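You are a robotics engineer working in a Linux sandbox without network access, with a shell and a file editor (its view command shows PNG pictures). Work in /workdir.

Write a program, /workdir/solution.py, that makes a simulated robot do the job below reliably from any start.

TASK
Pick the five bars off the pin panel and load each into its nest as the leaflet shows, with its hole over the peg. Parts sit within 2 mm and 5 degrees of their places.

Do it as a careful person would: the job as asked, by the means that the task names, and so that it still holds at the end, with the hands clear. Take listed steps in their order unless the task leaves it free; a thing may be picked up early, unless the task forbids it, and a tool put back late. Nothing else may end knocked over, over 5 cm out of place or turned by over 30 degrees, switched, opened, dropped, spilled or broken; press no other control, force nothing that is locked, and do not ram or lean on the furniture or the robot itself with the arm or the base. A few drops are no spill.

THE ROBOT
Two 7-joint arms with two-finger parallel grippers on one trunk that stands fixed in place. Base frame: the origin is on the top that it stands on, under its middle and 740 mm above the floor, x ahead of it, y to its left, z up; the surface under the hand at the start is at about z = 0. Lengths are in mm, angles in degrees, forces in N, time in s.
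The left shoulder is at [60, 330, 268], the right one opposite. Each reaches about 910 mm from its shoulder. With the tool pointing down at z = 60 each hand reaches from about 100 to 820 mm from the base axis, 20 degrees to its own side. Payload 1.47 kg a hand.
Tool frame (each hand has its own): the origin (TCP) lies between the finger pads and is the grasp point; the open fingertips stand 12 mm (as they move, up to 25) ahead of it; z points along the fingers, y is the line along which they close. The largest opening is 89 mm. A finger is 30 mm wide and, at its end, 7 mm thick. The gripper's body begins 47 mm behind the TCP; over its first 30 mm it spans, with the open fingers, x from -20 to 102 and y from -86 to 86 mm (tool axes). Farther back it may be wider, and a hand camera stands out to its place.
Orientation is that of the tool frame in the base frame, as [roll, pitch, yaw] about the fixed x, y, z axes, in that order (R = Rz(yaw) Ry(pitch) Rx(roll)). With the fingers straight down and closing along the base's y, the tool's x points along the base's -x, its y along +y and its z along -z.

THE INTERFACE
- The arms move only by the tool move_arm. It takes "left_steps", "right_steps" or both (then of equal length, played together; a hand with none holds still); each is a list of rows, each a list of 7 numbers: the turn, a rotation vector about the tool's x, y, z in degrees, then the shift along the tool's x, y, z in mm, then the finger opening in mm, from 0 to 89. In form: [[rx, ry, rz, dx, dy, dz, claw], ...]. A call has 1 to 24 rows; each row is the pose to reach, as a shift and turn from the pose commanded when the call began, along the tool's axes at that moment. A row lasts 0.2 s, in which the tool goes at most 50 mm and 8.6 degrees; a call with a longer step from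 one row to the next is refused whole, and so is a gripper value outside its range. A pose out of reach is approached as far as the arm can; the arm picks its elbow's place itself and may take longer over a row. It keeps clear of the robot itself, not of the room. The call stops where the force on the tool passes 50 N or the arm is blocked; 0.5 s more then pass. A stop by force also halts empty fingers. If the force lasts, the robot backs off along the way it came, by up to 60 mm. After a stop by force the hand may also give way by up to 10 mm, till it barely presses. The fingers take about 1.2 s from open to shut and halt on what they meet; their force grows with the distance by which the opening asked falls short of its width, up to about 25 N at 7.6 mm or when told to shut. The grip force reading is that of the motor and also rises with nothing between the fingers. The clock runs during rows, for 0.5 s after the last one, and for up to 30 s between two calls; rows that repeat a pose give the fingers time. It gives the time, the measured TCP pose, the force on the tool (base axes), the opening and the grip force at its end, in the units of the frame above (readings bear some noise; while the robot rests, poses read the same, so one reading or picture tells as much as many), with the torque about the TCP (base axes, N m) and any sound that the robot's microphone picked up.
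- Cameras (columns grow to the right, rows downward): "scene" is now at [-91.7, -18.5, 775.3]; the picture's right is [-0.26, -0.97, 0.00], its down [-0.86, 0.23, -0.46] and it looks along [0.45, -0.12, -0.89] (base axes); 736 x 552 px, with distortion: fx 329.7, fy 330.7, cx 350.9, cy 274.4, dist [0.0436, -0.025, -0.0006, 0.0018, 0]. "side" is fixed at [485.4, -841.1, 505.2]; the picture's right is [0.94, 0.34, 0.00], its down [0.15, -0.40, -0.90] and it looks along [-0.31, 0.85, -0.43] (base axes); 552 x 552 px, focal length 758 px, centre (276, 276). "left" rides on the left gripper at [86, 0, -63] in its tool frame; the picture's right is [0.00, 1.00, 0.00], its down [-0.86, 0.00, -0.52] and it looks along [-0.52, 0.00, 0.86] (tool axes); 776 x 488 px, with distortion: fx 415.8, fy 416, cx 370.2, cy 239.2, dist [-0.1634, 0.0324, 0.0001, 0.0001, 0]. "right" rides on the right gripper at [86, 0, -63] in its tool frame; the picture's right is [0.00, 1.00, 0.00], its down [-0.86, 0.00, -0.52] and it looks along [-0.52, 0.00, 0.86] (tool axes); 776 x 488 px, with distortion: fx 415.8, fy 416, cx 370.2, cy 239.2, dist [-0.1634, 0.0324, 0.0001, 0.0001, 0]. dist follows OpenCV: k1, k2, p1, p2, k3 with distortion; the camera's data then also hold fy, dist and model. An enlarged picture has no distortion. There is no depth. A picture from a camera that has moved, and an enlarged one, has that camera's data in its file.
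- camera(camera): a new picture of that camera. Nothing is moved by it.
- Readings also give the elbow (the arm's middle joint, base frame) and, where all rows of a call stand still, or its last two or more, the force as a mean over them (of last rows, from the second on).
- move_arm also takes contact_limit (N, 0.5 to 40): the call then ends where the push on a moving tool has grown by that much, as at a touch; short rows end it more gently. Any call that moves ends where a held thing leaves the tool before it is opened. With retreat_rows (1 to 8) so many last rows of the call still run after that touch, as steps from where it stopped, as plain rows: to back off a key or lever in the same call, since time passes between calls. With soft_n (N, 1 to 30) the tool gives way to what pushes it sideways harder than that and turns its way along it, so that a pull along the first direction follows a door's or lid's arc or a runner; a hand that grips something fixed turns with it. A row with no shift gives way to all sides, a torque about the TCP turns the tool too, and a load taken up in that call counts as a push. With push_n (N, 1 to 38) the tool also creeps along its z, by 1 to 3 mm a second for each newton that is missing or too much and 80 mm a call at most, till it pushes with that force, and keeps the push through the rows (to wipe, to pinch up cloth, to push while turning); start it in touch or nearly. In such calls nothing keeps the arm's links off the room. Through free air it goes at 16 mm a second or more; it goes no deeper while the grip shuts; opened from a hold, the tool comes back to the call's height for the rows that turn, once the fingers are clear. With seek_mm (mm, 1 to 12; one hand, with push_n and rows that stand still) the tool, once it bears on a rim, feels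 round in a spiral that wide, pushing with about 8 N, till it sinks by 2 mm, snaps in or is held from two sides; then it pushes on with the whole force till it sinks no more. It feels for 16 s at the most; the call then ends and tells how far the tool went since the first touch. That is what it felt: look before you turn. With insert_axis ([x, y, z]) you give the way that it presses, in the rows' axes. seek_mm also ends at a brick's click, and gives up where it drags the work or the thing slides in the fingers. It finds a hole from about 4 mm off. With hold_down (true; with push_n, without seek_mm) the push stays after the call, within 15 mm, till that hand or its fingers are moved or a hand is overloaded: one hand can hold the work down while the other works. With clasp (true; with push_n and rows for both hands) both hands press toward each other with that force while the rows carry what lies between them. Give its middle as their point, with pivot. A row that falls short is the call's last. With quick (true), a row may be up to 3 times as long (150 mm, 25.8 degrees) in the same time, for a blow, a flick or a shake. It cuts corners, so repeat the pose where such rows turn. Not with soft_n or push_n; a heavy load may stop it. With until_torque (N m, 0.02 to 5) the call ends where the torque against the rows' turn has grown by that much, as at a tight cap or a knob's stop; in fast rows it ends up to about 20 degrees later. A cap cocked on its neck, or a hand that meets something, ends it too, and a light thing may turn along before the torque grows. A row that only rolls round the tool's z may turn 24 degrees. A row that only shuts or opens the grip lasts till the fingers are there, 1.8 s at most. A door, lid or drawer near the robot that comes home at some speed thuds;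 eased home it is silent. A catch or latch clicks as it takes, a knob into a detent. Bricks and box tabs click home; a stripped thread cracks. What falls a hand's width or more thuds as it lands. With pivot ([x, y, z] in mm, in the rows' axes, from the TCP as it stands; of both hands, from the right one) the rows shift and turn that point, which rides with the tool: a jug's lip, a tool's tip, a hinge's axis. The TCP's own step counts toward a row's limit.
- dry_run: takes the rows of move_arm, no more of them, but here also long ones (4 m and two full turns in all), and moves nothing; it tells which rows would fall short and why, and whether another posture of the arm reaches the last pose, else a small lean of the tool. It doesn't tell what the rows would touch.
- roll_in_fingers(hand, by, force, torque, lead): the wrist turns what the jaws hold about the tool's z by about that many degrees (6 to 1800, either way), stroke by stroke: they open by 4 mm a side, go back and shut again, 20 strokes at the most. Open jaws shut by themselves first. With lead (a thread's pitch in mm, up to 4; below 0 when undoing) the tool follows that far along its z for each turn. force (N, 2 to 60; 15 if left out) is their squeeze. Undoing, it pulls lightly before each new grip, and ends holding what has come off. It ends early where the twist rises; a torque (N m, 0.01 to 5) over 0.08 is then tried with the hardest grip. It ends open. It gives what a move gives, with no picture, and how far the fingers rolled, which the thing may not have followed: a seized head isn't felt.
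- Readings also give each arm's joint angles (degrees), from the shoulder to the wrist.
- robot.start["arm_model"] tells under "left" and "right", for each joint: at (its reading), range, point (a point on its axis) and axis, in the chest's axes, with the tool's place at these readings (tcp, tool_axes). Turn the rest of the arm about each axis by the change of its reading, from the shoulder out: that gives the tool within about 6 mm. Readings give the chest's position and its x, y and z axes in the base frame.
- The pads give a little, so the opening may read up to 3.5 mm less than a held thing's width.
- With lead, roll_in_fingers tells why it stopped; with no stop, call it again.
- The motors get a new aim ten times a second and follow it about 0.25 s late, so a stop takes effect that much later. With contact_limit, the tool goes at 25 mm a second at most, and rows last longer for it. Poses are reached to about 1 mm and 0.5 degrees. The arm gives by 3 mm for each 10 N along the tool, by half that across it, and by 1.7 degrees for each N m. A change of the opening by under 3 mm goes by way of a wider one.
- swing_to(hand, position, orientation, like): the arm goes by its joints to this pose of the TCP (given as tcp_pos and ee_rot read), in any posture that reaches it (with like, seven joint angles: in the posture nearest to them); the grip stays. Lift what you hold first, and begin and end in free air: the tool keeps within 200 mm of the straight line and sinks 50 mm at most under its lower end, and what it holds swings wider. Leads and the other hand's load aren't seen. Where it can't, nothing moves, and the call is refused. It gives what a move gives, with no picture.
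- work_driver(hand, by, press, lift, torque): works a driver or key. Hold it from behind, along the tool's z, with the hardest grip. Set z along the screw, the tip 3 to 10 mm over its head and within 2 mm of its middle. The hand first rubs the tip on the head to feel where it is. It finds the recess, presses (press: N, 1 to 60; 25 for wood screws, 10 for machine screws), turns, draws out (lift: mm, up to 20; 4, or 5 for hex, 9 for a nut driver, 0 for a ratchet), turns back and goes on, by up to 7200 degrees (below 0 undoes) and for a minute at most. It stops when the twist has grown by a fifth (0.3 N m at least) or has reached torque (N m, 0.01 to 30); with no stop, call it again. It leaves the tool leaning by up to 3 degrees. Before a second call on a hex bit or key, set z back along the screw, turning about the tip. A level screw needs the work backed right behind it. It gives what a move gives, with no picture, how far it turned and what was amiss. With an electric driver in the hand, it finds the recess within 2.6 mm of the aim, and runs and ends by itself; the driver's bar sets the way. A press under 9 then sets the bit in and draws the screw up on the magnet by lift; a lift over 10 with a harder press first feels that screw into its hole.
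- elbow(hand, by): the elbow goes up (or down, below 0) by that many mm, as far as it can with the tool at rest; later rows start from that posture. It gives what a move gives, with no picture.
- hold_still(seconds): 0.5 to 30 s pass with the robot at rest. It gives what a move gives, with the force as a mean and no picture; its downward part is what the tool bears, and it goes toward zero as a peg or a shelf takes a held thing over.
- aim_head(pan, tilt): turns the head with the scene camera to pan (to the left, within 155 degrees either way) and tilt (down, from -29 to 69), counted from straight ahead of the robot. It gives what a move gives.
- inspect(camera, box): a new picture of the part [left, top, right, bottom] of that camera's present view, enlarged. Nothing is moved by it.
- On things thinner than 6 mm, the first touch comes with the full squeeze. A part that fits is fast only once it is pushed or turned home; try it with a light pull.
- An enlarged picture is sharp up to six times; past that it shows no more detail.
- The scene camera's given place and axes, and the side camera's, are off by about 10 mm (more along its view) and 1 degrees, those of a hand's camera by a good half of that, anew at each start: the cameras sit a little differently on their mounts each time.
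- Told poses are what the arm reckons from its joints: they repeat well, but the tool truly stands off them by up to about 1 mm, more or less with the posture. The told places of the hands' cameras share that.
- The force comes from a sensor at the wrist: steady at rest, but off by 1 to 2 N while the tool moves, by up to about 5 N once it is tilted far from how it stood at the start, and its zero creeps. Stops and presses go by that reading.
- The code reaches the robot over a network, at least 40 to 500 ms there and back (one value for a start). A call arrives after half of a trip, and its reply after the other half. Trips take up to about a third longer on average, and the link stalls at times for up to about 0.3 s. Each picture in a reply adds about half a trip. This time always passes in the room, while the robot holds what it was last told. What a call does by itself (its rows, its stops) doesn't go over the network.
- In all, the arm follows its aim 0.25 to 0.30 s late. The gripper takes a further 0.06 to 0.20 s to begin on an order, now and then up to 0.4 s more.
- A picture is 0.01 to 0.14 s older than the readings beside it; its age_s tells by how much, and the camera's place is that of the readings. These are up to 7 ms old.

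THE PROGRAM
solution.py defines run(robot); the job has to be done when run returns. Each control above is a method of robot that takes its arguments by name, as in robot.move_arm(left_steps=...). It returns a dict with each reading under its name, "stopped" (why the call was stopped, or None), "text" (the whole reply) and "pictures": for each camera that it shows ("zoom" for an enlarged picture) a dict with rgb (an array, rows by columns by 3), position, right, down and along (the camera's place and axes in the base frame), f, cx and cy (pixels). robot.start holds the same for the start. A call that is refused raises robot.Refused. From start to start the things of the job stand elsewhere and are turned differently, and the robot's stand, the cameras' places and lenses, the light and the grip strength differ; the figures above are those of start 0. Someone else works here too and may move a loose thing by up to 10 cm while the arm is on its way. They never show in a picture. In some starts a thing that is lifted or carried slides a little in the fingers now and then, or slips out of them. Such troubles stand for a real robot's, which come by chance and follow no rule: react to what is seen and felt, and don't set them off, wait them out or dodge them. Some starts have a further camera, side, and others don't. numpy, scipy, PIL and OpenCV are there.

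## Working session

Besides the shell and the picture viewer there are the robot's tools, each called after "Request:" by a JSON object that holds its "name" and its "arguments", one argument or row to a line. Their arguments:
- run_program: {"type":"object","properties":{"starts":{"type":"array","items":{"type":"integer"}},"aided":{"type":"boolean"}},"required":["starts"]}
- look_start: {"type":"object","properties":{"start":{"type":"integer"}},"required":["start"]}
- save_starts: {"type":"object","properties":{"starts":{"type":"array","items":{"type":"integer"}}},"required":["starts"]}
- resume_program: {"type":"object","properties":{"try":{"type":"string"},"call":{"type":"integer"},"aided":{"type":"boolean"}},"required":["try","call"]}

Start 0 reads:
time: 0.0
left_tcp_pos: [349.9, 175.4, 364.8]
left_ee_rot: [179.9, 0.0, 180.0]
left_wrist_force: [0.0, 0.0, 0.0]
left_torque: [0.0, 0.0, 0.0]
left_finger_gap: 89.0
left_grasp_force: 0.0
left_joint angles: [61.1, -31.8, -23.4, 120.7, -12.1, 89.0, -138.9]
left_elbow: [23.2, 438.9, 541.8]
right_tcp_pos: [363.9, -144.9, 355.7]
right_ee_rot: [180.0, 0.0, 180.0]
right_wrist_force: [0.0, 0.0, 0.0]
right_torque: [0.0, 0.0, 0.0]
right_finger_gap: 89.0
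right_grasp_force: 0.1
right_joint angles: [58.4, -25.5, -20.7, 118.8, -8.8, 85.4, -139.8]
right_elbow: [32.9, -410.1, 554.0]
chest position: [-0.1, 0.2, 268.1]
chest axes: [[1.0, 0.0, 0.0], [0.0, 1.0, 0.0], [0.0, 0.0, 1.0]]
head pan, tilt: [-15.1, 62.5]
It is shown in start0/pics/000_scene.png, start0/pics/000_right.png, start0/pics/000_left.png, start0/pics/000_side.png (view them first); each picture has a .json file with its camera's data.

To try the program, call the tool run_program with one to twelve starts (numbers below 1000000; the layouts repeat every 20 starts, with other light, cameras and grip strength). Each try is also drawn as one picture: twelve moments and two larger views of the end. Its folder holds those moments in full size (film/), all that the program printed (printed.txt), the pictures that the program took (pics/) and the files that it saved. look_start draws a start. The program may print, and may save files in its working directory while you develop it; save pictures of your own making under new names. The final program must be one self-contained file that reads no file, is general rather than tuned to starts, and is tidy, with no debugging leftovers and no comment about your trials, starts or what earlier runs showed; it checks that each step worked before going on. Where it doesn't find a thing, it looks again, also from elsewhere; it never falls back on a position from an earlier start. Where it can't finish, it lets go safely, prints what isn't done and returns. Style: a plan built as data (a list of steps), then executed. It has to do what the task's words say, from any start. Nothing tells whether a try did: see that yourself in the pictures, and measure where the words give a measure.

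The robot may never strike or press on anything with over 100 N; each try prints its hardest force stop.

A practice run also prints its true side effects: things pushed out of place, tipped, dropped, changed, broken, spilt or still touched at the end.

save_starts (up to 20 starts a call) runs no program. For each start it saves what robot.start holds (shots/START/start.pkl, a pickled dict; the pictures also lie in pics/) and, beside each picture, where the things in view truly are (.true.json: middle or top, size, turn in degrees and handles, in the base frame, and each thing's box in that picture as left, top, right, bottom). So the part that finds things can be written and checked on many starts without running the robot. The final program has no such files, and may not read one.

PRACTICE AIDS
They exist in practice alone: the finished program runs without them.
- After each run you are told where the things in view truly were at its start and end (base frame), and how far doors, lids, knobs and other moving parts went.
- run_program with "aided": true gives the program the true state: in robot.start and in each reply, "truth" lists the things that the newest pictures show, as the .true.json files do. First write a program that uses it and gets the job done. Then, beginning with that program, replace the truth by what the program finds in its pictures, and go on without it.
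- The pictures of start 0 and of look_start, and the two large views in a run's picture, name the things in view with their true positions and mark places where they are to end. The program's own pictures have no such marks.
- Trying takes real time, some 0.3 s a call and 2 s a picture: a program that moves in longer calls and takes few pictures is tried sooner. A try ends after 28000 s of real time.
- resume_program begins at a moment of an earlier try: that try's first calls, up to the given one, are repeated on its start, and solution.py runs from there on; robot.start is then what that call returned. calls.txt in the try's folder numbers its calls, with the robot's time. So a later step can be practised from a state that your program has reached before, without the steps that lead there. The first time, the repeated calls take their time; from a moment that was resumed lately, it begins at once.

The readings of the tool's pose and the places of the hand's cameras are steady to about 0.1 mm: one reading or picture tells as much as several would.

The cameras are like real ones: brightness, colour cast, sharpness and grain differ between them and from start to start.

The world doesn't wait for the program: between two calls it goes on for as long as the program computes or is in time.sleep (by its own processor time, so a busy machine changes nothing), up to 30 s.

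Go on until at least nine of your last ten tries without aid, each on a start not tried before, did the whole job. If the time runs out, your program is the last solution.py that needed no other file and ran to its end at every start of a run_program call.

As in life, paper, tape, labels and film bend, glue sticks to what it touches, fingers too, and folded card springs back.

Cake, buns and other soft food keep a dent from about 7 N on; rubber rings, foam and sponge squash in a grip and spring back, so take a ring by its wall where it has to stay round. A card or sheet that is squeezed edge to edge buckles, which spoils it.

```bash
cd /workdir; ls -laR . | head -50; cat start0/pics/*.json; nproc; free -g; python -V; pip list 2>/dev/null | head -60
```

```text
.:
total 16
drwxr-xr-x  4 agent agent 4096 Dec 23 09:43 .
drwxr-xr-x 22 root  root  4096 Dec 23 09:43 ..
drwxr-xr-x  2 agent agent 4096 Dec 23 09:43 pics
drwxr-xr-x  3 agent agent 4096 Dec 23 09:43 start0

./pics:
total 8
drwxr-xr-x 2 agent agent 4096 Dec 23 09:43 .
drwxr-xr-x 4 agent agent 4096 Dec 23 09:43 ..

./start0:
total 12
drwxr-xr-x 3 agent agent 4096 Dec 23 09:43 .
drwxr-xr-x 4 agent agent 4096 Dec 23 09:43 ..
drwxr-xr-x 2 agent agent 4096 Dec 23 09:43 pics

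./start0/pics:
total 1748
drwxr-xr-x 2 agent agent   4096 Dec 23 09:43 .
drwxr-xr-x 3 agent agent   4096 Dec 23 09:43 ..
-rw-r--r-- 1 agent agent    270 Jan  1  1970 000_left.json
-rw-r--r-- 1 agent agent 383798 Jan  1  1970 000_left.png
-rw-r--r-- 1 agent agent    268 Jan  1  1970 000_right.json
-rw-r--r-- 1 agent agent 415479 Jan  1  1970 000_right.png
-rw-r--r-- 1 agent agent    274 Jan  1  1970 000_scene.json
-rw-r--r-- 1 agent agent 462294 Jan  1  1970 000_scene.png
-rw-r--r-- 1 agent agent    195 Jan  1  1970 000_side.json
-rw-r--r-- 1 agent agent 499024 Jan  1  1970 000_side.png
{"position": [263.6, 175.9, 428.0], "right": [0.0002, 1.0, 0.0009], "down": [0.8562, -0.0006, 0.5167], "along": [0.5167, 0.0007, -0.8562], "f": 415.8, "cx": 370.2, "cy": 239.2, "fy": 416.0, "dist": [-0.1634, 0.0324, 0.0001, 0.0001, 0], "model": "radial", "age_s": 0.015}{"position": [278.7, -145.3, 418.9], "right": [-0.0007, 1.0, -0.0], "down": [0.8557, 0.0006, 0.5174], "along": [0.5174, 0.0004, -0.8557], "f": 415.8, "cx": 370.2, "cy": 239.2, "fy": 416.0, "dist": [-0.1634, 0.0324, 0.0001, 0.0001, 0], "model": "radial", "age_s": 0.03}{"position": [-91.7, -18.5, 775.3], "right": [-0.2607, -0.9654, 0.0], "down": [-0.8563, 0.2312, -0.4619], "along": [0.4459, -0.1204, -0.8869], "f": 329.7, "cx": 350.9, "cy": 274.4, "fy": 330.7, "dist": [0.0436, -0.025, -0.0006, 0.0018, 0], "model": "radial", "age_s": 0.021}{"position": [485.4, -841.1, 505.2], "right": [0.9387, 0.3447, 0.0], "down": [0.1482, -0.4037, -0.9028], "along": [-0.3112, 0.8475, -0.4301], "f": 758.3, "cx": 276.0, "cy": 276.0, "age_s": 0.059}2
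               total        used        free      shared  buff/cache   available
Mem:               3           0           3           0           0           3
Swap:              0           0           0
Python 3.13.15
```

View /workdir/start0/pics/000_scene.png

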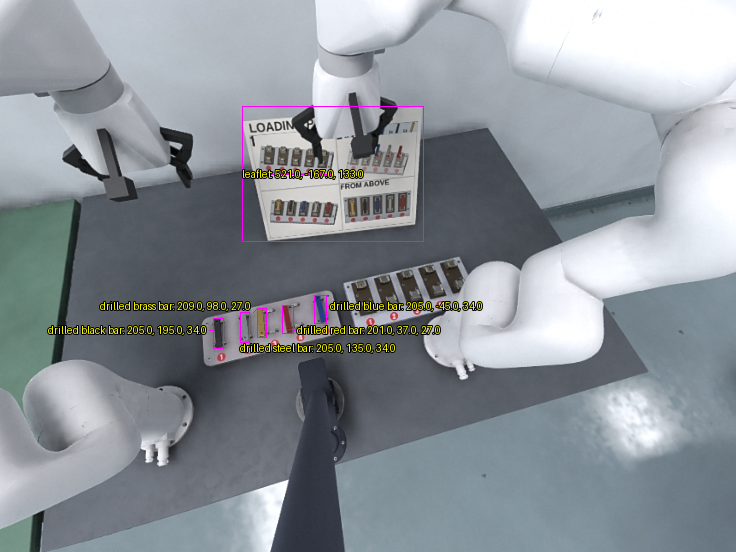

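View /workdir/start0/pics/000_right.png

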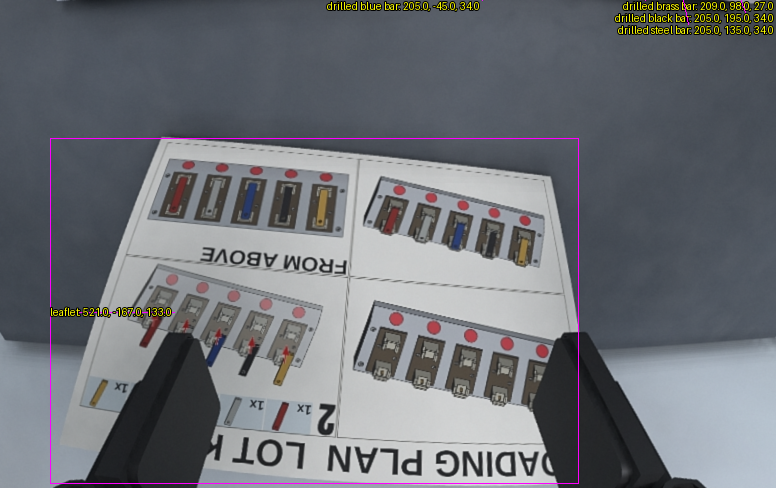

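View /workdir/start0/pics/000_left.png

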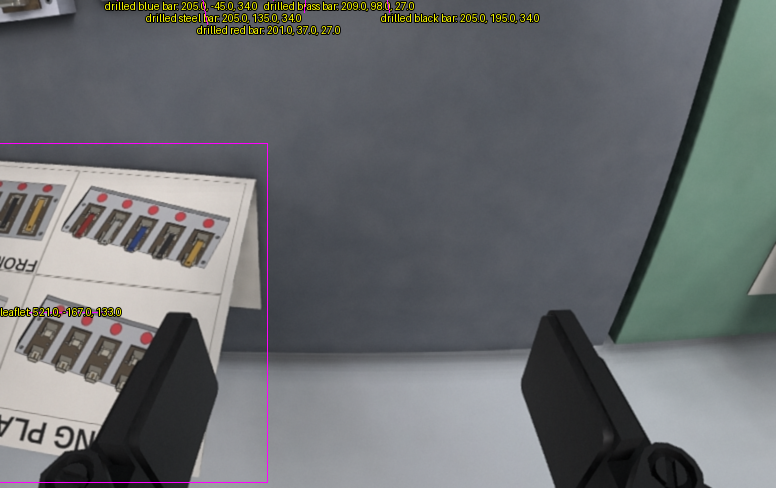

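View /workdir/start0/pics/000_side.png

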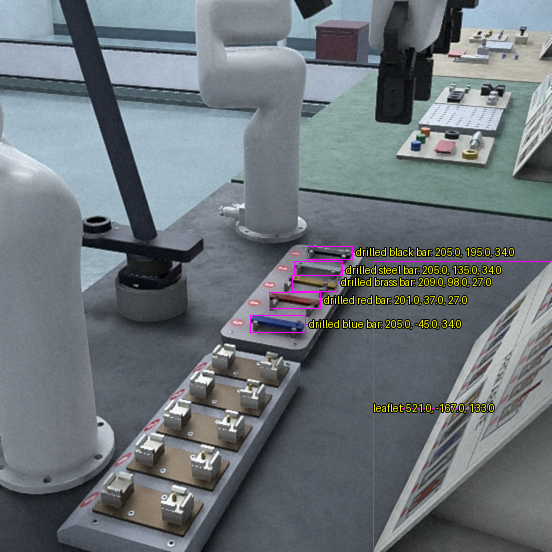

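Request:
{"name": "save_starts", "arguments": {
  "starts": [0,1,2,3,4,5,6,7,8,9,10,11,12,13,14,15,16,17,18,19]
}}

```text
shots/0: start.pkl, pics/000_scene.true.json, pics/000_right.true.json, pics/000_left.true.json, pics/000_side.true.json
shots/1: start.pkl, pics/000_scene.true.json, pics/000_right.true.json, pics/000_left.true.json, pics/000_side.true.json
shots/2: start.pkl, pics/000_scene.true.json, pics/000_right.true.json, pics/000_left.true.json, pics/000_side.true.json
shots/3: start.pkl, pics/000_scene.true.json, pics/000_right.true.json, pics/000_left.true.json, pics/000_side.true.json
shots/4: start.pkl, pics/000_scene.true.json, pics/000_right.true.json, pics/000_left.true.json, pics/000_side.true.json
shots/5: start.pkl, pics/000_scene.true.json, pics/000_right.true.json, pics/000_left.true.json, pics/000_side.true.json
shots/6: start.pkl, pics/000_scene.true.json, pics/000_right.true.json, pics/000_left.true.json, pics/000_side.true.json
shots/7: start.pkl, pics/000_scene.true.json, pics/000_right.true.json, pics/000_left.true.json, pics/000_side.true.json
shots/8: start.pkl, pics/000_scene.true.json, pics/000_right.true.json, pics/000_left.true.json, pics/000_side.true.json
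shots/9: start.pkl, pics/000_scene.true.json, pics/000_right.true.json, pics/000_left.true.json, pics/000_side.true.json
shots/10: start.pkl, pics/000_scene.true.json, pics/000_right.true.json, pics/000_left.true.json, pics/000_side.true.json
shots/11: start.pkl, pics/000_scene.true.json, pics/000_right.true.json, pics/000_left.true.json, pics/000_side.true.json
shots/12: start.pkl, pics/000_scene.true.json, pics/000_right.true.json, pics/000_left.true.json, pics/000_side.true.json
shots/13: start.pkl, pics/000_scene.true.json, pics/000_right.true.json, pics/000_left.true.json, pics/000_side.true.json
shots/14: start.pkl, pics/000_scene.true.json, pics/000_right.true.json, pics/000_left.true.json, pics/000_side.true.json
shots/15: start.pkl, pics/000_scene.true.json, pics/000_right.true.json, pics/000_left.true.json, pics/000_side.true.json
shots/16: start.pkl, pics/000_scene.true.json, pics/000_right.true.json, pics/000_left.true.json, pics/000_side.true.json
shots/17: start.pkl, pics/000_scene.true.json, pics/000_right.true.json, pics/000_left.true.json, pics/000_side.true.json
shots/18: start.pkl, pics/000_scene.true.json, pics/000_right.true.json, pics/000_left.true.json, pics/000_side.true.json
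shots/19: start.pkl, pics/000_scene.true.json, pics/000_right.true.json, pics/000_left.true.json, pics/000_side.true.json
```

```bash
cd /workdir; ls shots/0 shots/0/pics; cat shots/0/pics/000_scene.true.json; echo; python -c "
import pickle
d=pickle.load(open('shots/0/start.pkl','rb'))
for k,v in d.items():
    if k=='pictures':
        for c,p in v.items(): print(c,{a:(b if a!='rgb' else b.shape) for a,b in p.items()})
    else: print(k,repr(v))
"; python -c "import cv2,scipy,numpy,PIL;print(cv2.__version__,scipy.__version__,numpy.__version__,PIL.__version__)"; python -c "import matplotlib; print(matplotlib.__version__)"
```

```text
shots/0:
pics
start.pkl

shots/0/pics:
000_left.json
000_left.png
000_left.true.json
000_right.json
000_right.png
000_right.true.json
000_scene.json
000_scene.png
000_scene.true.json
000_side.json
000_side.png
000_side.true.json
{"time_s": 0.0, "things": [{"name": "drilled brass bar", "centre": [209.0, 98.0, 27.0], "size": [13.0, 70.0, 6.0], "yaw": 87.0, "tilt": 0, "foot_top_z": [24.0, 30.0], "box": [257, 308, 266, 337]}, {"name": "drilled black bar", "centre": [205.0, 195.0, 34.0], "size": [13.0, 70.0, 6.0], "yaw": -90.0, "tilt": 0, "foot_top_z": [31.0, 37.0], "box": [213, 318, 223, 348]}, {"name": "drilled blue bar", "centre": [205.0, -45.0, 34.0], "size": [13.0, 70.0, 6.0], "yaw": -90.0, "tilt": 0, "foot_top_z": [31.0, 37.0], "box": [314, 295, 326, 323]}, {"name": "drilled steel bar", "centre": [205.0, 135.0, 34.0], "size": [13.0, 70.0, 6.0], "yaw": 90.0, "tilt": 0, "foot_top_z": [31.0, 37.0], "box": [240, 312, 249, 342]}, {"name": "drilled red bar", "centre": [201.0, 37.0, 27.0], "size": [13.0, 70.0, 6.0], "yaw": 90.0, "tilt": 0, "foot_top_z": [24.0, 30.0], "box": [282, 305, 293, 333]}, {"name": "leaflet", "centre": [521.0, -167.0, 133.0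], "size": [420.0, 193.0, 265.0], "yaw": -96.0, "tilt": 0, "foot_top_z": [0.0, 265.0], "box": [242, 106, 423, 241]}]}
stopped None
text 'time: 0.0\nleft_tcp_pos: [349.9, 175.4, 364.8]\nleft_ee_rot: [179.9, 0.0, 180.0]\nleft_wrist_force: [0.0, 0.0, 0.0]\nleft_torque: [0.0, 0.0, 0.0]\nleft_finger_gap: 89.0\nleft_grasp_force: 0.0\nleft_joint angles: [61.1, -31.8, -23.4, 120.7, -12.1, 89.0, -138.9]\nleft_elbow: [23.2, 438.9, 541.8]\nright_tcp_pos: [363.9, -144.9, 355.7]\nright_ee_rot: [180.0, 0.0, 180.0]\nright_wrist_force: [0.0, 0.0, 0.0]\nright_torque: [0.0, 0.0, 0.0]\nright_finger_gap: 89.0\nright_grasp_force: 0.1\nright_joint angles: [58.4, -25.5, -20.7, 118.8, -8.8, 85.4, -139.8]\nright_elbow: [32.9, -410.1, 554.0]\nchest position: [-0.1, 0.2, 268.1]\nchest axes: [[1.0, 0.0, 0.0], [0.0, 1.0, 0.0], [0.0, 0.0, 1.0]]\nhead pan, tilt: [-15.1, 62.5]'
time 0.0
left_tcp_pos [349.9, 175.4, 364.8]
left_ee_rot [179.9, 0.0, 180.0]
left_wrist_force [0.0, 0.0, 0.0]
left_torque [0.0, 0.0, 0.0]
left_finger_gap 89.0
left_grasp_force 0.0
left_joint angles [61.1, -31.8, -23.4, 120.7, -12.1, 89.0, -138.9]
left_elbow [23.2, 438.9, 541.8]
right_tcp_pos [363.9, -144.9, 355.7]
right_ee_rot [180.0, 0.0, 180.0]
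right_wrist_force [0.0, 0.0, 0.0]
right_torque [0.0, 0.0, 0.0]
right_finger_gap 89.0
right_grasp_force 0.1
right_joint angles [58.4, -25.5, -20.7, 118.8, -8.8, 85.4, -139.8]
right_elbow [32.9, -410.1, 554.0]
chest position [-0.1, 0.2, 268.1]
chest axes [[1.0, 0.0, 0.0], [0.0, 1.0, 0.0], [0.0, 0.0, 1.0]]
head pan, tilt [-15.1, 62.5]
scene {'position': array([-91.7, -18.5, 775.3]), 'right': array([-0.2607, -0.9654,  0.    ]), 'down': array([-0.8563,  0.2312, -0.4619]), 'along': array([ 0.4459, -0.1204, -0.8869]), 'f': 329.7, 'cx': 350.9, 'cy': 274.4, 'fy': 330.7, 'dist': array([ 0.0436, -0.025 , -0.0006,  0.0018,  0.    ]), 'model': 'radial', 'age_s': 0.021, 'rgb': (552, 736, 3)}
right {'position': array([ 278.7, -145.3,  418.9]), 'right': array([-7.e-04,  1.e+00, -0.e+00]), 'down': array([8.557e-01, 6.000e-04, 5.174e-01]), 'along': array([ 5.174e-01,  4.000e-04, -8.557e-01]), 'f': 415.8, 'cx': 370.2, 'cy': 239.2, 'fy': 416.0, 'dist': array([-1.634e-01,  3.240e-02,  1.000e-04,  1.000e-04,  0.000e+00]), 'model': 'radial', 'age_s': 0.03, 'rgb': (488, 776, 3)}
left {'position': array([263.6, 175.9, 428. ]), 'right': array([2.e-04, 1.e+00, 9.e-04]), 'down': array([ 8.562e-01, -6.000e-04,  5.167e-01]), 'along': array([ 5.167e-01,  7.000e-04, -8.562e-01]), 'f': 415.8, 'cx': 370.2, 'cy': 239.2, 'fy': 416.0, 'dist': array([-1.634e-01,  3.240e-02,  1.000e-04,  1.000e-04,  0.000e+00]), 'model': 'radial', 'age_s': 0.015, 'rgb': (488, 776, 3)}
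side {'position': array([ 485.4, -841.1,  505.2]), 'right': array([0.9387, 0.3447, 0.    ]), 'down': array([ 0.1482, -0.4037, -0.9028]), 'along': array([-0.3112,  0.8475, -0.4301]), 'f': 758.3, 'cx': 276.0, 'cy': 276.0, 'age_s': 0.059, 'rgb': (552, 552, 3)}
arm_model {'left': {'at': [61.14, -31.8, -23.39, 120.73, -12.12, 89.0, -138.86], 'range': [[-175.0, 175.0], [-116.0, 118.0], [-175.0, 175.0], [-3.0, 181.0], [-175.0, 175.0], [-95.0, 178.0], [-175.0, 175.0]], 'point': [[60.0, 330.0, 0.0], [60.0, 330.0, 0.0], [-14.5, 465.2, 249.1], [23.5, 439.4, 274.4], [292.9, 225.2, 343.9], [292.9, 225.2, 343.9], [350.1, 175.3, 246.8]], 'axis': [[0.0, 0.0, -1.0], [0.8758, 0.4827, 0.0], [0.2543, -0.4615, -0.8499], [0.641, 0.7385, -0.2092], [-0.7525, 0.6584, 0.0186], [0.6585, 0.7526, 0.0007], [0.0004, -0.0013, 1.0]], 'slides': [False, False, False, False, False, False, False], 'tcp': [350.0, 175.5, 97.0], 'tool_axes': [[-1.0, 0.0008, 0.0004], [0.0008, 1.0, 0.0013], [-0.0004, 0.0013, -1.0]]}, 'right': {'at': [58.36, -25.54, -20.7, 118.75, -8.8, 85.36, -139.75], 'range': [[-175.0, 175.0], [-116.0, 118.0], [-175.0, 175.0], [-3.0, 181.0], [-175.0, 175.0], [-95.0, 178.0], [-175.0, 175.0]], 'point': [[60.0, -330.0, 0.0], [60.0, -330.0, 0.0], [-6.3, -437.5, 264.4], [32.8, -409.5, 285.6], [305.7, -194.0, 334.4], [305.7, -194.0, 334.4], [363.8, -144.9, 237.4]], 'axis': [[0.0, 0.0, 1.0], [-0.8514, 0.5246, 0.0], [-0.2261, -0.367, 0.9023], [-0.6291, 0.7623, 0.1524], [0.7608, 0.644, -0.0805], [-0.6461, 0.7633, -0.0001], [0.0004, 0.0002, -1.0]], 'slides': [False, False, False, False, False, False, False], 'tcp': [363.8, -144.9, 87.6], 'tool_axes': [[-1.0, 0.0, -0.0004], [0.0, 1.0, 0.0002], [0.0004, 0.0002, -1.0]]}}
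4.12.0 1.16.1 2.3.5 12.3.0Traceback (most recent call last):
  File "<string>", line 1, in <module>
    import matplotlib; print(matplotlib.__version__)
    ^^^^^^^^^^^^^^^^^
ModuleNotFoundError: No module named 'matplotlib'
```

```bash
cd /workdir; mkdir -p dev; cat > dev/m1.py <<'E'
import pickle,numpy as np,cv2,json
ims=[]
for s in range(20):
    d=pickle.load(open(f'shots/{s}/start.pkl','rb'))
    print(s,list(d['pictures']),d['left_tcp_pos'],d['right_tcp_pos'],d['pictures']['scene']['position'],d.get('head pan, tilt'))
    im=d['pictures']['scene']['rgb'].copy()
    cv2.putText(im,str(s),(10,30),0,1,(255,255,0),2)
    ims.append(im)
for k in range(0,20,4):
    m=np.vstack([np.hstack(ims[k:k+2]),np.hstack(ims[k+2:k+4])])
    cv2.imwrite(f'dev/scene_{k}.png',m[...,::-1])
E
python dev/m1.py
```

```text
0 ['scene', 'right', 'left', 'side'] [349.9, 175.4, 364.8] [363.9, -144.9, 355.7] [-91.7 -18.5 775.3] [-15.1, 62.5]
1 ['scene', 'right', 'left', 'side'] [317.3, -39.8, 366.6] [350.8, -533.8, 304.0] [-95.1 -29.9 776. ] [-24.7, 61.9]
2 ['scene', 'right', 'left', 'side'] [462.7, -11.2, 284.8] [345.9, -534.5, 344.0] [-97.7 -37.3 777. ] [-30.9, 61.1]
3 ['scene', 'right', 'left', 'side'] [462.7, -5.7, 334.8] [399.2, -501.2, 334.8] [-113.9  -46.6  771.2] [-45.3, 66.0]
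4 ['scene', 'right', 'left', 'side'] [388.8, 250.7, 334.0] [379.0, -98.8, 328.0] [-95.4  -6.4 770.7] [-5.6, 66.4]
5 ['scene', 'right', 'left', 'side'] [387.0, -59.5, 341.7] [362.8, -538.9, 367.0] [-98.8 -36.5 775.8] [-30.8, 62.1]
6 ['scene', 'right', 'left', 'side'] [462.6, 11.6, 296.9] [380.3, -357.0, 313.1] [-95.1 -20.9 773.2] [-17.9, 64.2]
7 ['scene', 'right', 'left', 'side'] [461.5, -29.4, 284.1] [329.9, -504.6, 355.9] [-103.6  -51.7  780.7] [-42.5, 58.3]
8 ['scene', 'right', 'left', 'side'] [388.6, -47.4, 306.5] [379.6, -516.5, 322.3] [-96.7 -34.  776.4] [-28.3, 61.7]
9 ['scene', 'right', 'left', 'side'] [340.3, 193.3, 356.9] [436.4, -154.5, 294.3] [-96.6  -3.1 769.7] [-2.8, 67.4]
10 ['scene', 'right', 'left', 'side'] [386.9, 63.2, 343.4] [367.4, -281.2, 354.7] [-93.  -12.8 773.2] [-10.8, 64.3]
11 ['scene', 'right', 'left', 'side'] [427.5, 175.9, 287.7] [376.7, -106.8, 347.7] [-97.7 -11.1 769.5] [-10.1, 67.5]
12 ['scene', 'right', 'left', 'side'] [462.7, -5.7, 360.7] [438.7, -466.9, 272.4] [-109.3  -34.6  768.1] [-34.3, 68.8]
13 ['scene', 'right', 'left', 'side'] [317.2, -44.8, 367.3] [428.3, -476.5, 293.1] [-92.1 -25.3 776.9] [-20.5, 61.2]
14 ['scene', 'right', 'left', 'side'] [390.3, 29.0, 313.0] [456.3, -452.6, 288.3] [-96.5 -14.6 770.8] [-12.9, 66.3]
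15 ['scene', 'right', 'left', 'side'] [412.5, 210.3, 305.8] [464.6, -177.7, 271.6] [-96.5  -6.1 769.9] [-5.5, 67.2]
16 ['scene', 'right', 'left', 'side'] [388.3, -49.3, 328.1] [401.9, -416.1, 349.0] [-105.1  -43.2  774.6] [-38.2, 63.1]
17 ['scene', 'right', 'left', 'side'] [390.1, 32.9, 303.7] [352.1, -400.9, 323.3] [-90.5 -13.4 775.4] [-11.0, 62.4]
18 ['scene', 'right', 'left', 'side'] [389.2, -43.8, 337.9] [405.3, -496.0, 308.9] [-98.  -36.  776.2] [-30.1, 61.8]
19 ['scene', 'right', 'left', 'side'] [404.7, 223.7, 263.4] [367.1, -136.9, 331.0] [-97.7  -4.4 768.8] [-4.1, 68.1]
```

View /workdir/dev/scene_0.png

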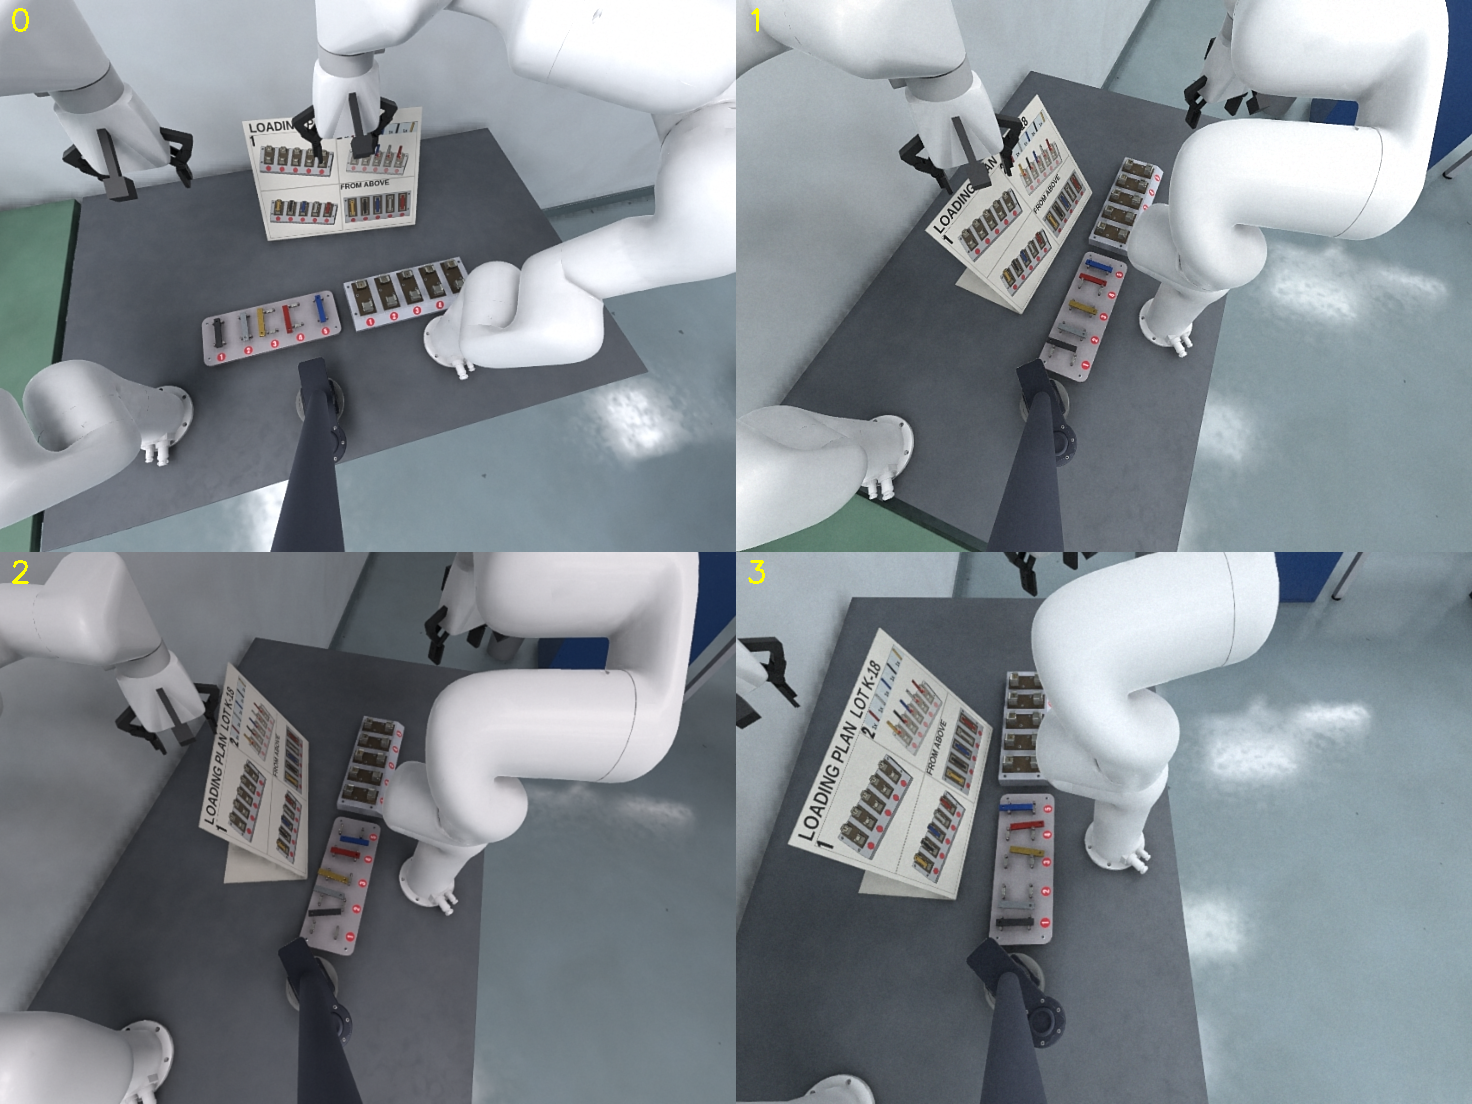

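View /workdir/dev/scene_4.png

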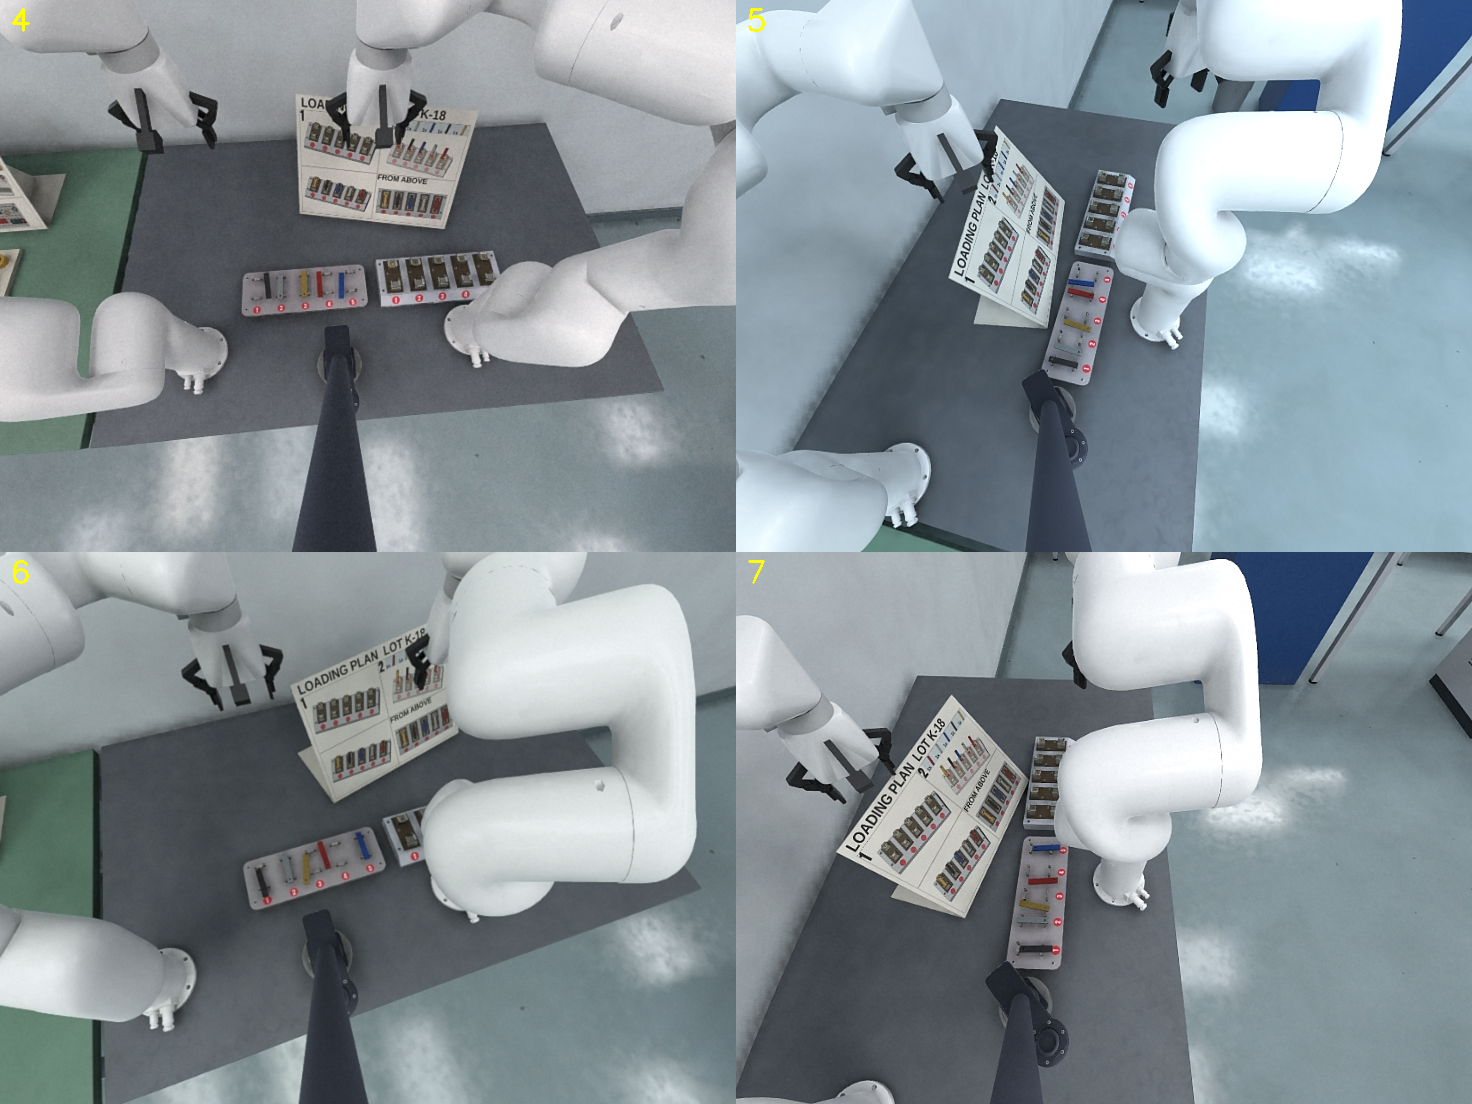

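```bash
cd /workdir; python - <<'E'
import json
for s in range(20):
    t=json.load(open(f'shots/{s}/pics/000_scene.true.json'))
    print(s)
    for o in t['things']:
        print('   ',o['name'].replace('drilled ',''),o['centre'],o['size'],o['yaw'],o['tilt'] or '')
E
```

```text
0
    brass bar [209.0, 98.0, 27.0] [13.0, 70.0, 6.0] 87.0 
    black bar [205.0, 195.0, 34.0] [13.0, 70.0, 6.0] -90.0 
    blue bar [205.0, -45.0, 34.0] [13.0, 70.0, 6.0] -90.0 
    steel bar [205.0, 135.0, 34.0] [13.0, 70.0, 6.0] 90.0 
    red bar [201.0, 37.0, 27.0] [13.0, 70.0, 6.0] 90.0 
    leaflet [521.0, -167.0, 133.0] [420.0, 193.0, 265.0] -96.0 
1
    brass bar [161.0, -158.0, 34.0] [13.0, 70.0, 6.0] 135.0 
    black bar [102.0, -79.0, 27.0] [13.0, 70.0, 6.0] -43.0 
    blue bar [247.0, -240.0, 34.0] [13.0, 70.0, 6.0] -45.0 
    steel bar [120.0, -113.0, 34.0] [13.0, 70.0, 6.0] 135.0 
    red bar [222.0, -212.0, 27.0] [13.0, 70.0, 6.0] 136.0 
    leaflet [427.0, -114.0, 133.0] [420.0, 193.0, 265.0] -49.0 
2
    brass bar [170.0, -145.0, 32.0] [13.0, 70.0, 6.0] 131.0 9
    black bar [110.0, -89.0, 27.0] [13.0, 70.0, 6.0] -28.0 
    blue bar [223.0, -234.0, 27.0] [13.0, 70.0, 6.0] -43.0 
    steel bar [144.0, -119.0, 27.0] [13.0, 70.0, 6.0] 131.0 
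    red bar [205.0, -198.0, 34.0] [13.0, 70.0, 6.0] 135.0 
    leaflet [437.0, -111.0, 133.0] [420.0, 193.0, 265.0] -28.0 
3
    brass bar [168.0, -182.0, 27.0] [13.0, 70.0, 6.0] 125.0 
    black bar [78.0, -71.0, 34.0] [13.0, 70.0, 6.0] -45.0 
    blue bar [255.0, -232.0, 34.0] [13.0, 70.0, 6.0] -44.0 
    steel bar [102.0, -94.0, 27.0] [13.0, 70.0, 6.0] 131.0 
    red bar [210.0, -222.0, 27.0] [13.0, 70.0, 6.0] 141.0 
    leaflet [410.0, -121.0, 133.0] [420.0, 193.0, 265.0] -50.0 
4
    brass bar [205.0, 75.0, 34.0] [13.0, 70.0, 6.0] 90.0 
    black bar [212.0, 169.0, 27.0] [13.0, 70.0, 6.0] -84.0 
    blue bar [196.0, -19.0, 27.0] [13.0, 70.0, 6.0] -95.0 
    steel bar [205.0, 135.0, 34.0] [13.0, 70.0, 6.0] 90.0 
    red bar [205.0, 36.0, 27.0] [13.0, 70.0, 6.0] 91.0 
    leaflet [489.0, -142.0, 133.0] [420.0, 193.0, 265.0] -102.0 
5
    brass bar [139.0, -145.0, 27.0] [13.0, 70.0, 6.0] 130.0 
    black bar [78.0, -71.0, 34.0] [13.0, 70.0, 6.0] -45.0 
    blue bar [235.0, -214.0, 27.0] [13.0, 70.0, 6.0] -39.0 
    steel bar [100.0, -96.0, 27.0] [13.0, 70.0, 6.0] 131.0 
    red bar [207.0, -196.0, 34.0] [13.0, 70.0, 6.0] 133.0 
    leaflet [407.0, -123.0, 133.0] [420.0, 193.0, 265.0] -36.0 
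6
    brass bar [193.0, -4.0, 27.0] [13.0, 70.0, 6.0] 77.0 
    black bar [190.0, 97.0, 33.0] [13.0, 70.0, 6.0] -85.0 9
    blue bar [205.0, -145.0, 34.0] [13.0, 70.0, 6.0] -90.0 
    steel bar [205.0, 35.0, 34.0] [13.0, 70.0, 6.0] 90.0 
    red bar [213.0, -53.0, 27.0] [13.0, 70.0, 6.0] 92.0 
    leaflet [500.0, -296.0, 133.0] [420.0, 193.0, 265.0] -75.0 
7
    brass bar [145.0, -137.0, 27.0] [13.0, 70.0, 6.0] 125.0 
    black bar [67.0, -81.0, 33.0] [13.0, 70.0, 6.0] -45.0 9
    blue bar [239.0, -251.0, 33.0] [13.0, 70.0, 6.0] -45.0 9
    steel bar [120.0, -113.0, 34.0] [13.0, 70.0, 6.0] 135.0 
    red bar [178.0, -190.0, 27.0] [13.0, 70.0, 6.0] 140.0 
    leaflet [431.0, -134.0, 133.0] [420.0, 193.0, 265.0] -59.0 
8
    brass bar [163.0, -156.0, 34.0] [13.0, 70.0, 6.0] 135.0 
    black bar [96.0, -102.0, 27.0] [13.0, 70.0, 6.0] -49.0 
    blue bar [247.0, -242.0, 34.0] [13.0, 70.0, 6.0] -43.0 
    steel bar [143.0, -118.0, 27.0] [13.0, 70.0, 6.0] 130.0 
    red bar [198.0, -175.0, 27.0] [13.0, 70.0, 6.0] 138.0 
    leaflet [431.0, -63.0, 133.0] [420.0, 193.0, 265.0] -45.0 
9
    brass bar [216.0, 75.0, 34.0] [13.0, 70.0, 6.0] 90.0 
    black bar [205.0, 195.0, 34.0] [13.0, 70.0, 6.0] -90.0 
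    blue bar [205.0, -45.0, 34.0] [13.0, 70.0, 6.0] -90.0 
    steel bar [205.0, 135.0, 34.0] [13.0, 70.0, 6.0] 90.0 
    red bar [205.0, 15.0, 34.0] [13.0, 70.0, 6.0] 90.0 
    leaflet [481.0, -174.0, 133.0] [420.0, 193.0, 265.0] -93.0 
10
    brass bar [203.0, 0.0, 27.0] [13.0, 70.0, 6.0] 86.0 
    black bar [205.0, 95.0, 34.0] [13.0, 70.0, 6.0] -90.0 
    blue bar [198.0, -120.0, 27.0] [13.0, 70.0, 6.0] -82.0 
    steel bar [192.0, 55.0, 27.0] [13.0, 70.0, 6.0] 85.0 
    red bar [190.0, -50.0, 27.0] [13.0, 70.0, 6.0] 92.0 
    leaflet [411.0, -251.0, 133.0] [420.0, 193.0, 265.0] -103.0 
11
    brass bar [215.0, 99.0, 27.0] [13.0, 70.0, 6.0] 97.0 
    black bar [192.0, 178.0, 27.0] [13.0, 70.0, 6.0] -76.0 
    blue bar [205.0, -45.0, 34.0] [13.0, 70.0, 6.0] -90.0 
    steel bar [205.0, 135.0, 34.0] [13.0, 70.0, 6.0] 90.0 
    red bar [191.0, -5.0, 27.0] [13.0, 70.0, 6.0] 94.0 
    leaflet [465.0, -152.0, 133.0] [420.0, 193.0, 265.0] -104.0 
12
    brass bar [205.0, -25.0, 34.0] [13.0, 70.0, 6.0] 90.0 
    black bar [205.0, 95.0, 34.0] [13.0, 70.0, 6.0] -90.0 
    blue bar [205.0, -145.0, 34.0] [13.0, 70.0, 6.0] -90.0 
    steel bar [192.0, 55.0, 27.0] [13.0, 70.0, 6.0] 75.0 
    red bar [205.0, -85.0, 34.0] [13.0, 70.0, 6.0] 90.0 
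    leaflet [512.0, -254.0, 133.0] [420.0, 193.0, 265.0] -78.0 
13
    brass bar [198.0, -120.0, 34.0] [13.0, 70.0, 6.0] 135.0 
    black bar [113.0, -35.0, 34.0] [13.0, 70.0, 6.0] -45.0 
    blue bar [267.0, -190.0, 27.0] [13.0, 70.0, 6.0] -44.0 
    steel bar [161.0, -101.0, 27.0] [13.0, 70.0, 6.0] 139.0 
    red bar [240.0, -163.0, 34.0] [13.0, 70.0, 6.0] 135.0 
    leaflet [436.0, -33.0, 133.0] [420.0, 193.0, 265.0] -59.0 
14
    brass bar [218.0, -4.0, 27.0] [13.0, 70.0, 6.0] 87.0 
    black bar [205.0, 95.0, 34.0] [13.0, 70.0, 6.0] -90.0 
    blue bar [215.0, -120.0, 27.0] [13.0, 70.0, 6.0] -98.0 
    steel bar [205.0, 35.0, 34.0] [13.0, 70.0, 6.0] 90.0 
    red bar [217.0, -63.0, 27.0] [13.0, 70.0, 6.0] 86.0 
    leaflet [519.0, -314.0, 133.0] [420.0, 193.0, 265.0] -74.0 
15
    brass bar [205.0, 75.0, 34.0] [13.0, 70.0, 6.0] 90.0 
    black bar [205.0, 195.0, 34.0] [13.0, 70.0, 6.0] -90.0 
    blue bar [205.0, -45.0, 34.0] [13.0, 70.0, 6.0] -90.0 
    steel bar [205.0, 135.0, 34.0] [13.0, 70.0, 6.0] 90.0 
    red bar [192.0, 14.0, 32.0] [13.0, 70.0, 6.0] 84.0 9
    leaflet [459.0, -221.0, 133.0] [420.0, 193.0, 265.0] -99.0 
16
    brass bar [163.0, -156.0, 34.0] [13.0, 70.0, 6.0] 135.0 
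    black bar [78.0, -71.0, 34.0] [13.0, 70.0, 6.0] -45.0 
    blue bar [247.0, -240.0, 34.0] [13.0, 70.0, 6.0] -45.0 
    steel bar [120.0, -113.0, 34.0] [13.0, 70.0, 6.0] 135.0 
    red bar [200.0, -173.0, 27.0] [13.0, 70.0, 6.0] 139.0 
    leaflet [502.0, -209.0, 133.0] [420.0, 193.0, 265.0] -55.0 
17
    brass bar [207.0, -25.0, 34.0] [13.0, 70.0, 6.0] 90.0 
    black bar [205.0, 95.0, 34.0] [13.0, 70.0, 6.0] -90.0 
    blue bar [205.0, -145.0, 34.0] [13.0, 70.0, 6.0] -90.0 
    steel bar [207.0, 62.0, 27.0] [13.0, 70.0, 6.0] 87.0 
    red bar [205.0, -85.0, 34.0] [13.0, 70.0, 6.0] 90.0 
    leaflet [435.0, -251.0, 133.0] [420.0, 193.0, 265.0] -85.0 
18
    brass bar [189.0, -167.0, 27.0] [13.0, 70.0, 6.0] 129.0 
    black bar [95.0, -97.0, 27.0] [13.0, 70.0, 6.0] -58.0 
    blue bar [216.0, -229.0, 27.0] [13.0, 70.0, 6.0] -46.0 
    steel bar [138.0, -126.0, 27.0] [13.0, 70.0, 6.0] 138.0 
    red bar [205.0, -198.0, 34.0] [13.0, 70.0, 6.0] 135.0 
    leaflet [462.0, -107.0, 133.0] [420.0, 193.0, 265.0] -40.0 
19
    brass bar [188.0, 53.0, 27.0] [13.0, 70.0, 6.0] 87.0 
    black bar [205.0, 195.0, 34.0] [13.0, 70.0, 6.0] -90.0 
    blue bar [210.0, -18.0, 27.0] [13.0, 70.0, 6.0] -96.0 
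    steel bar [215.0, 107.0, 27.0] [13.0, 70.0, 6.0] 86.0 
    red bar [205.0, 15.0, 34.0] [13.0, 70.0, 6.0] 90.0 
    leaflet [481.0, -74.0, 133.0] [420.0, 193.0, 265.0] -103.0 
```

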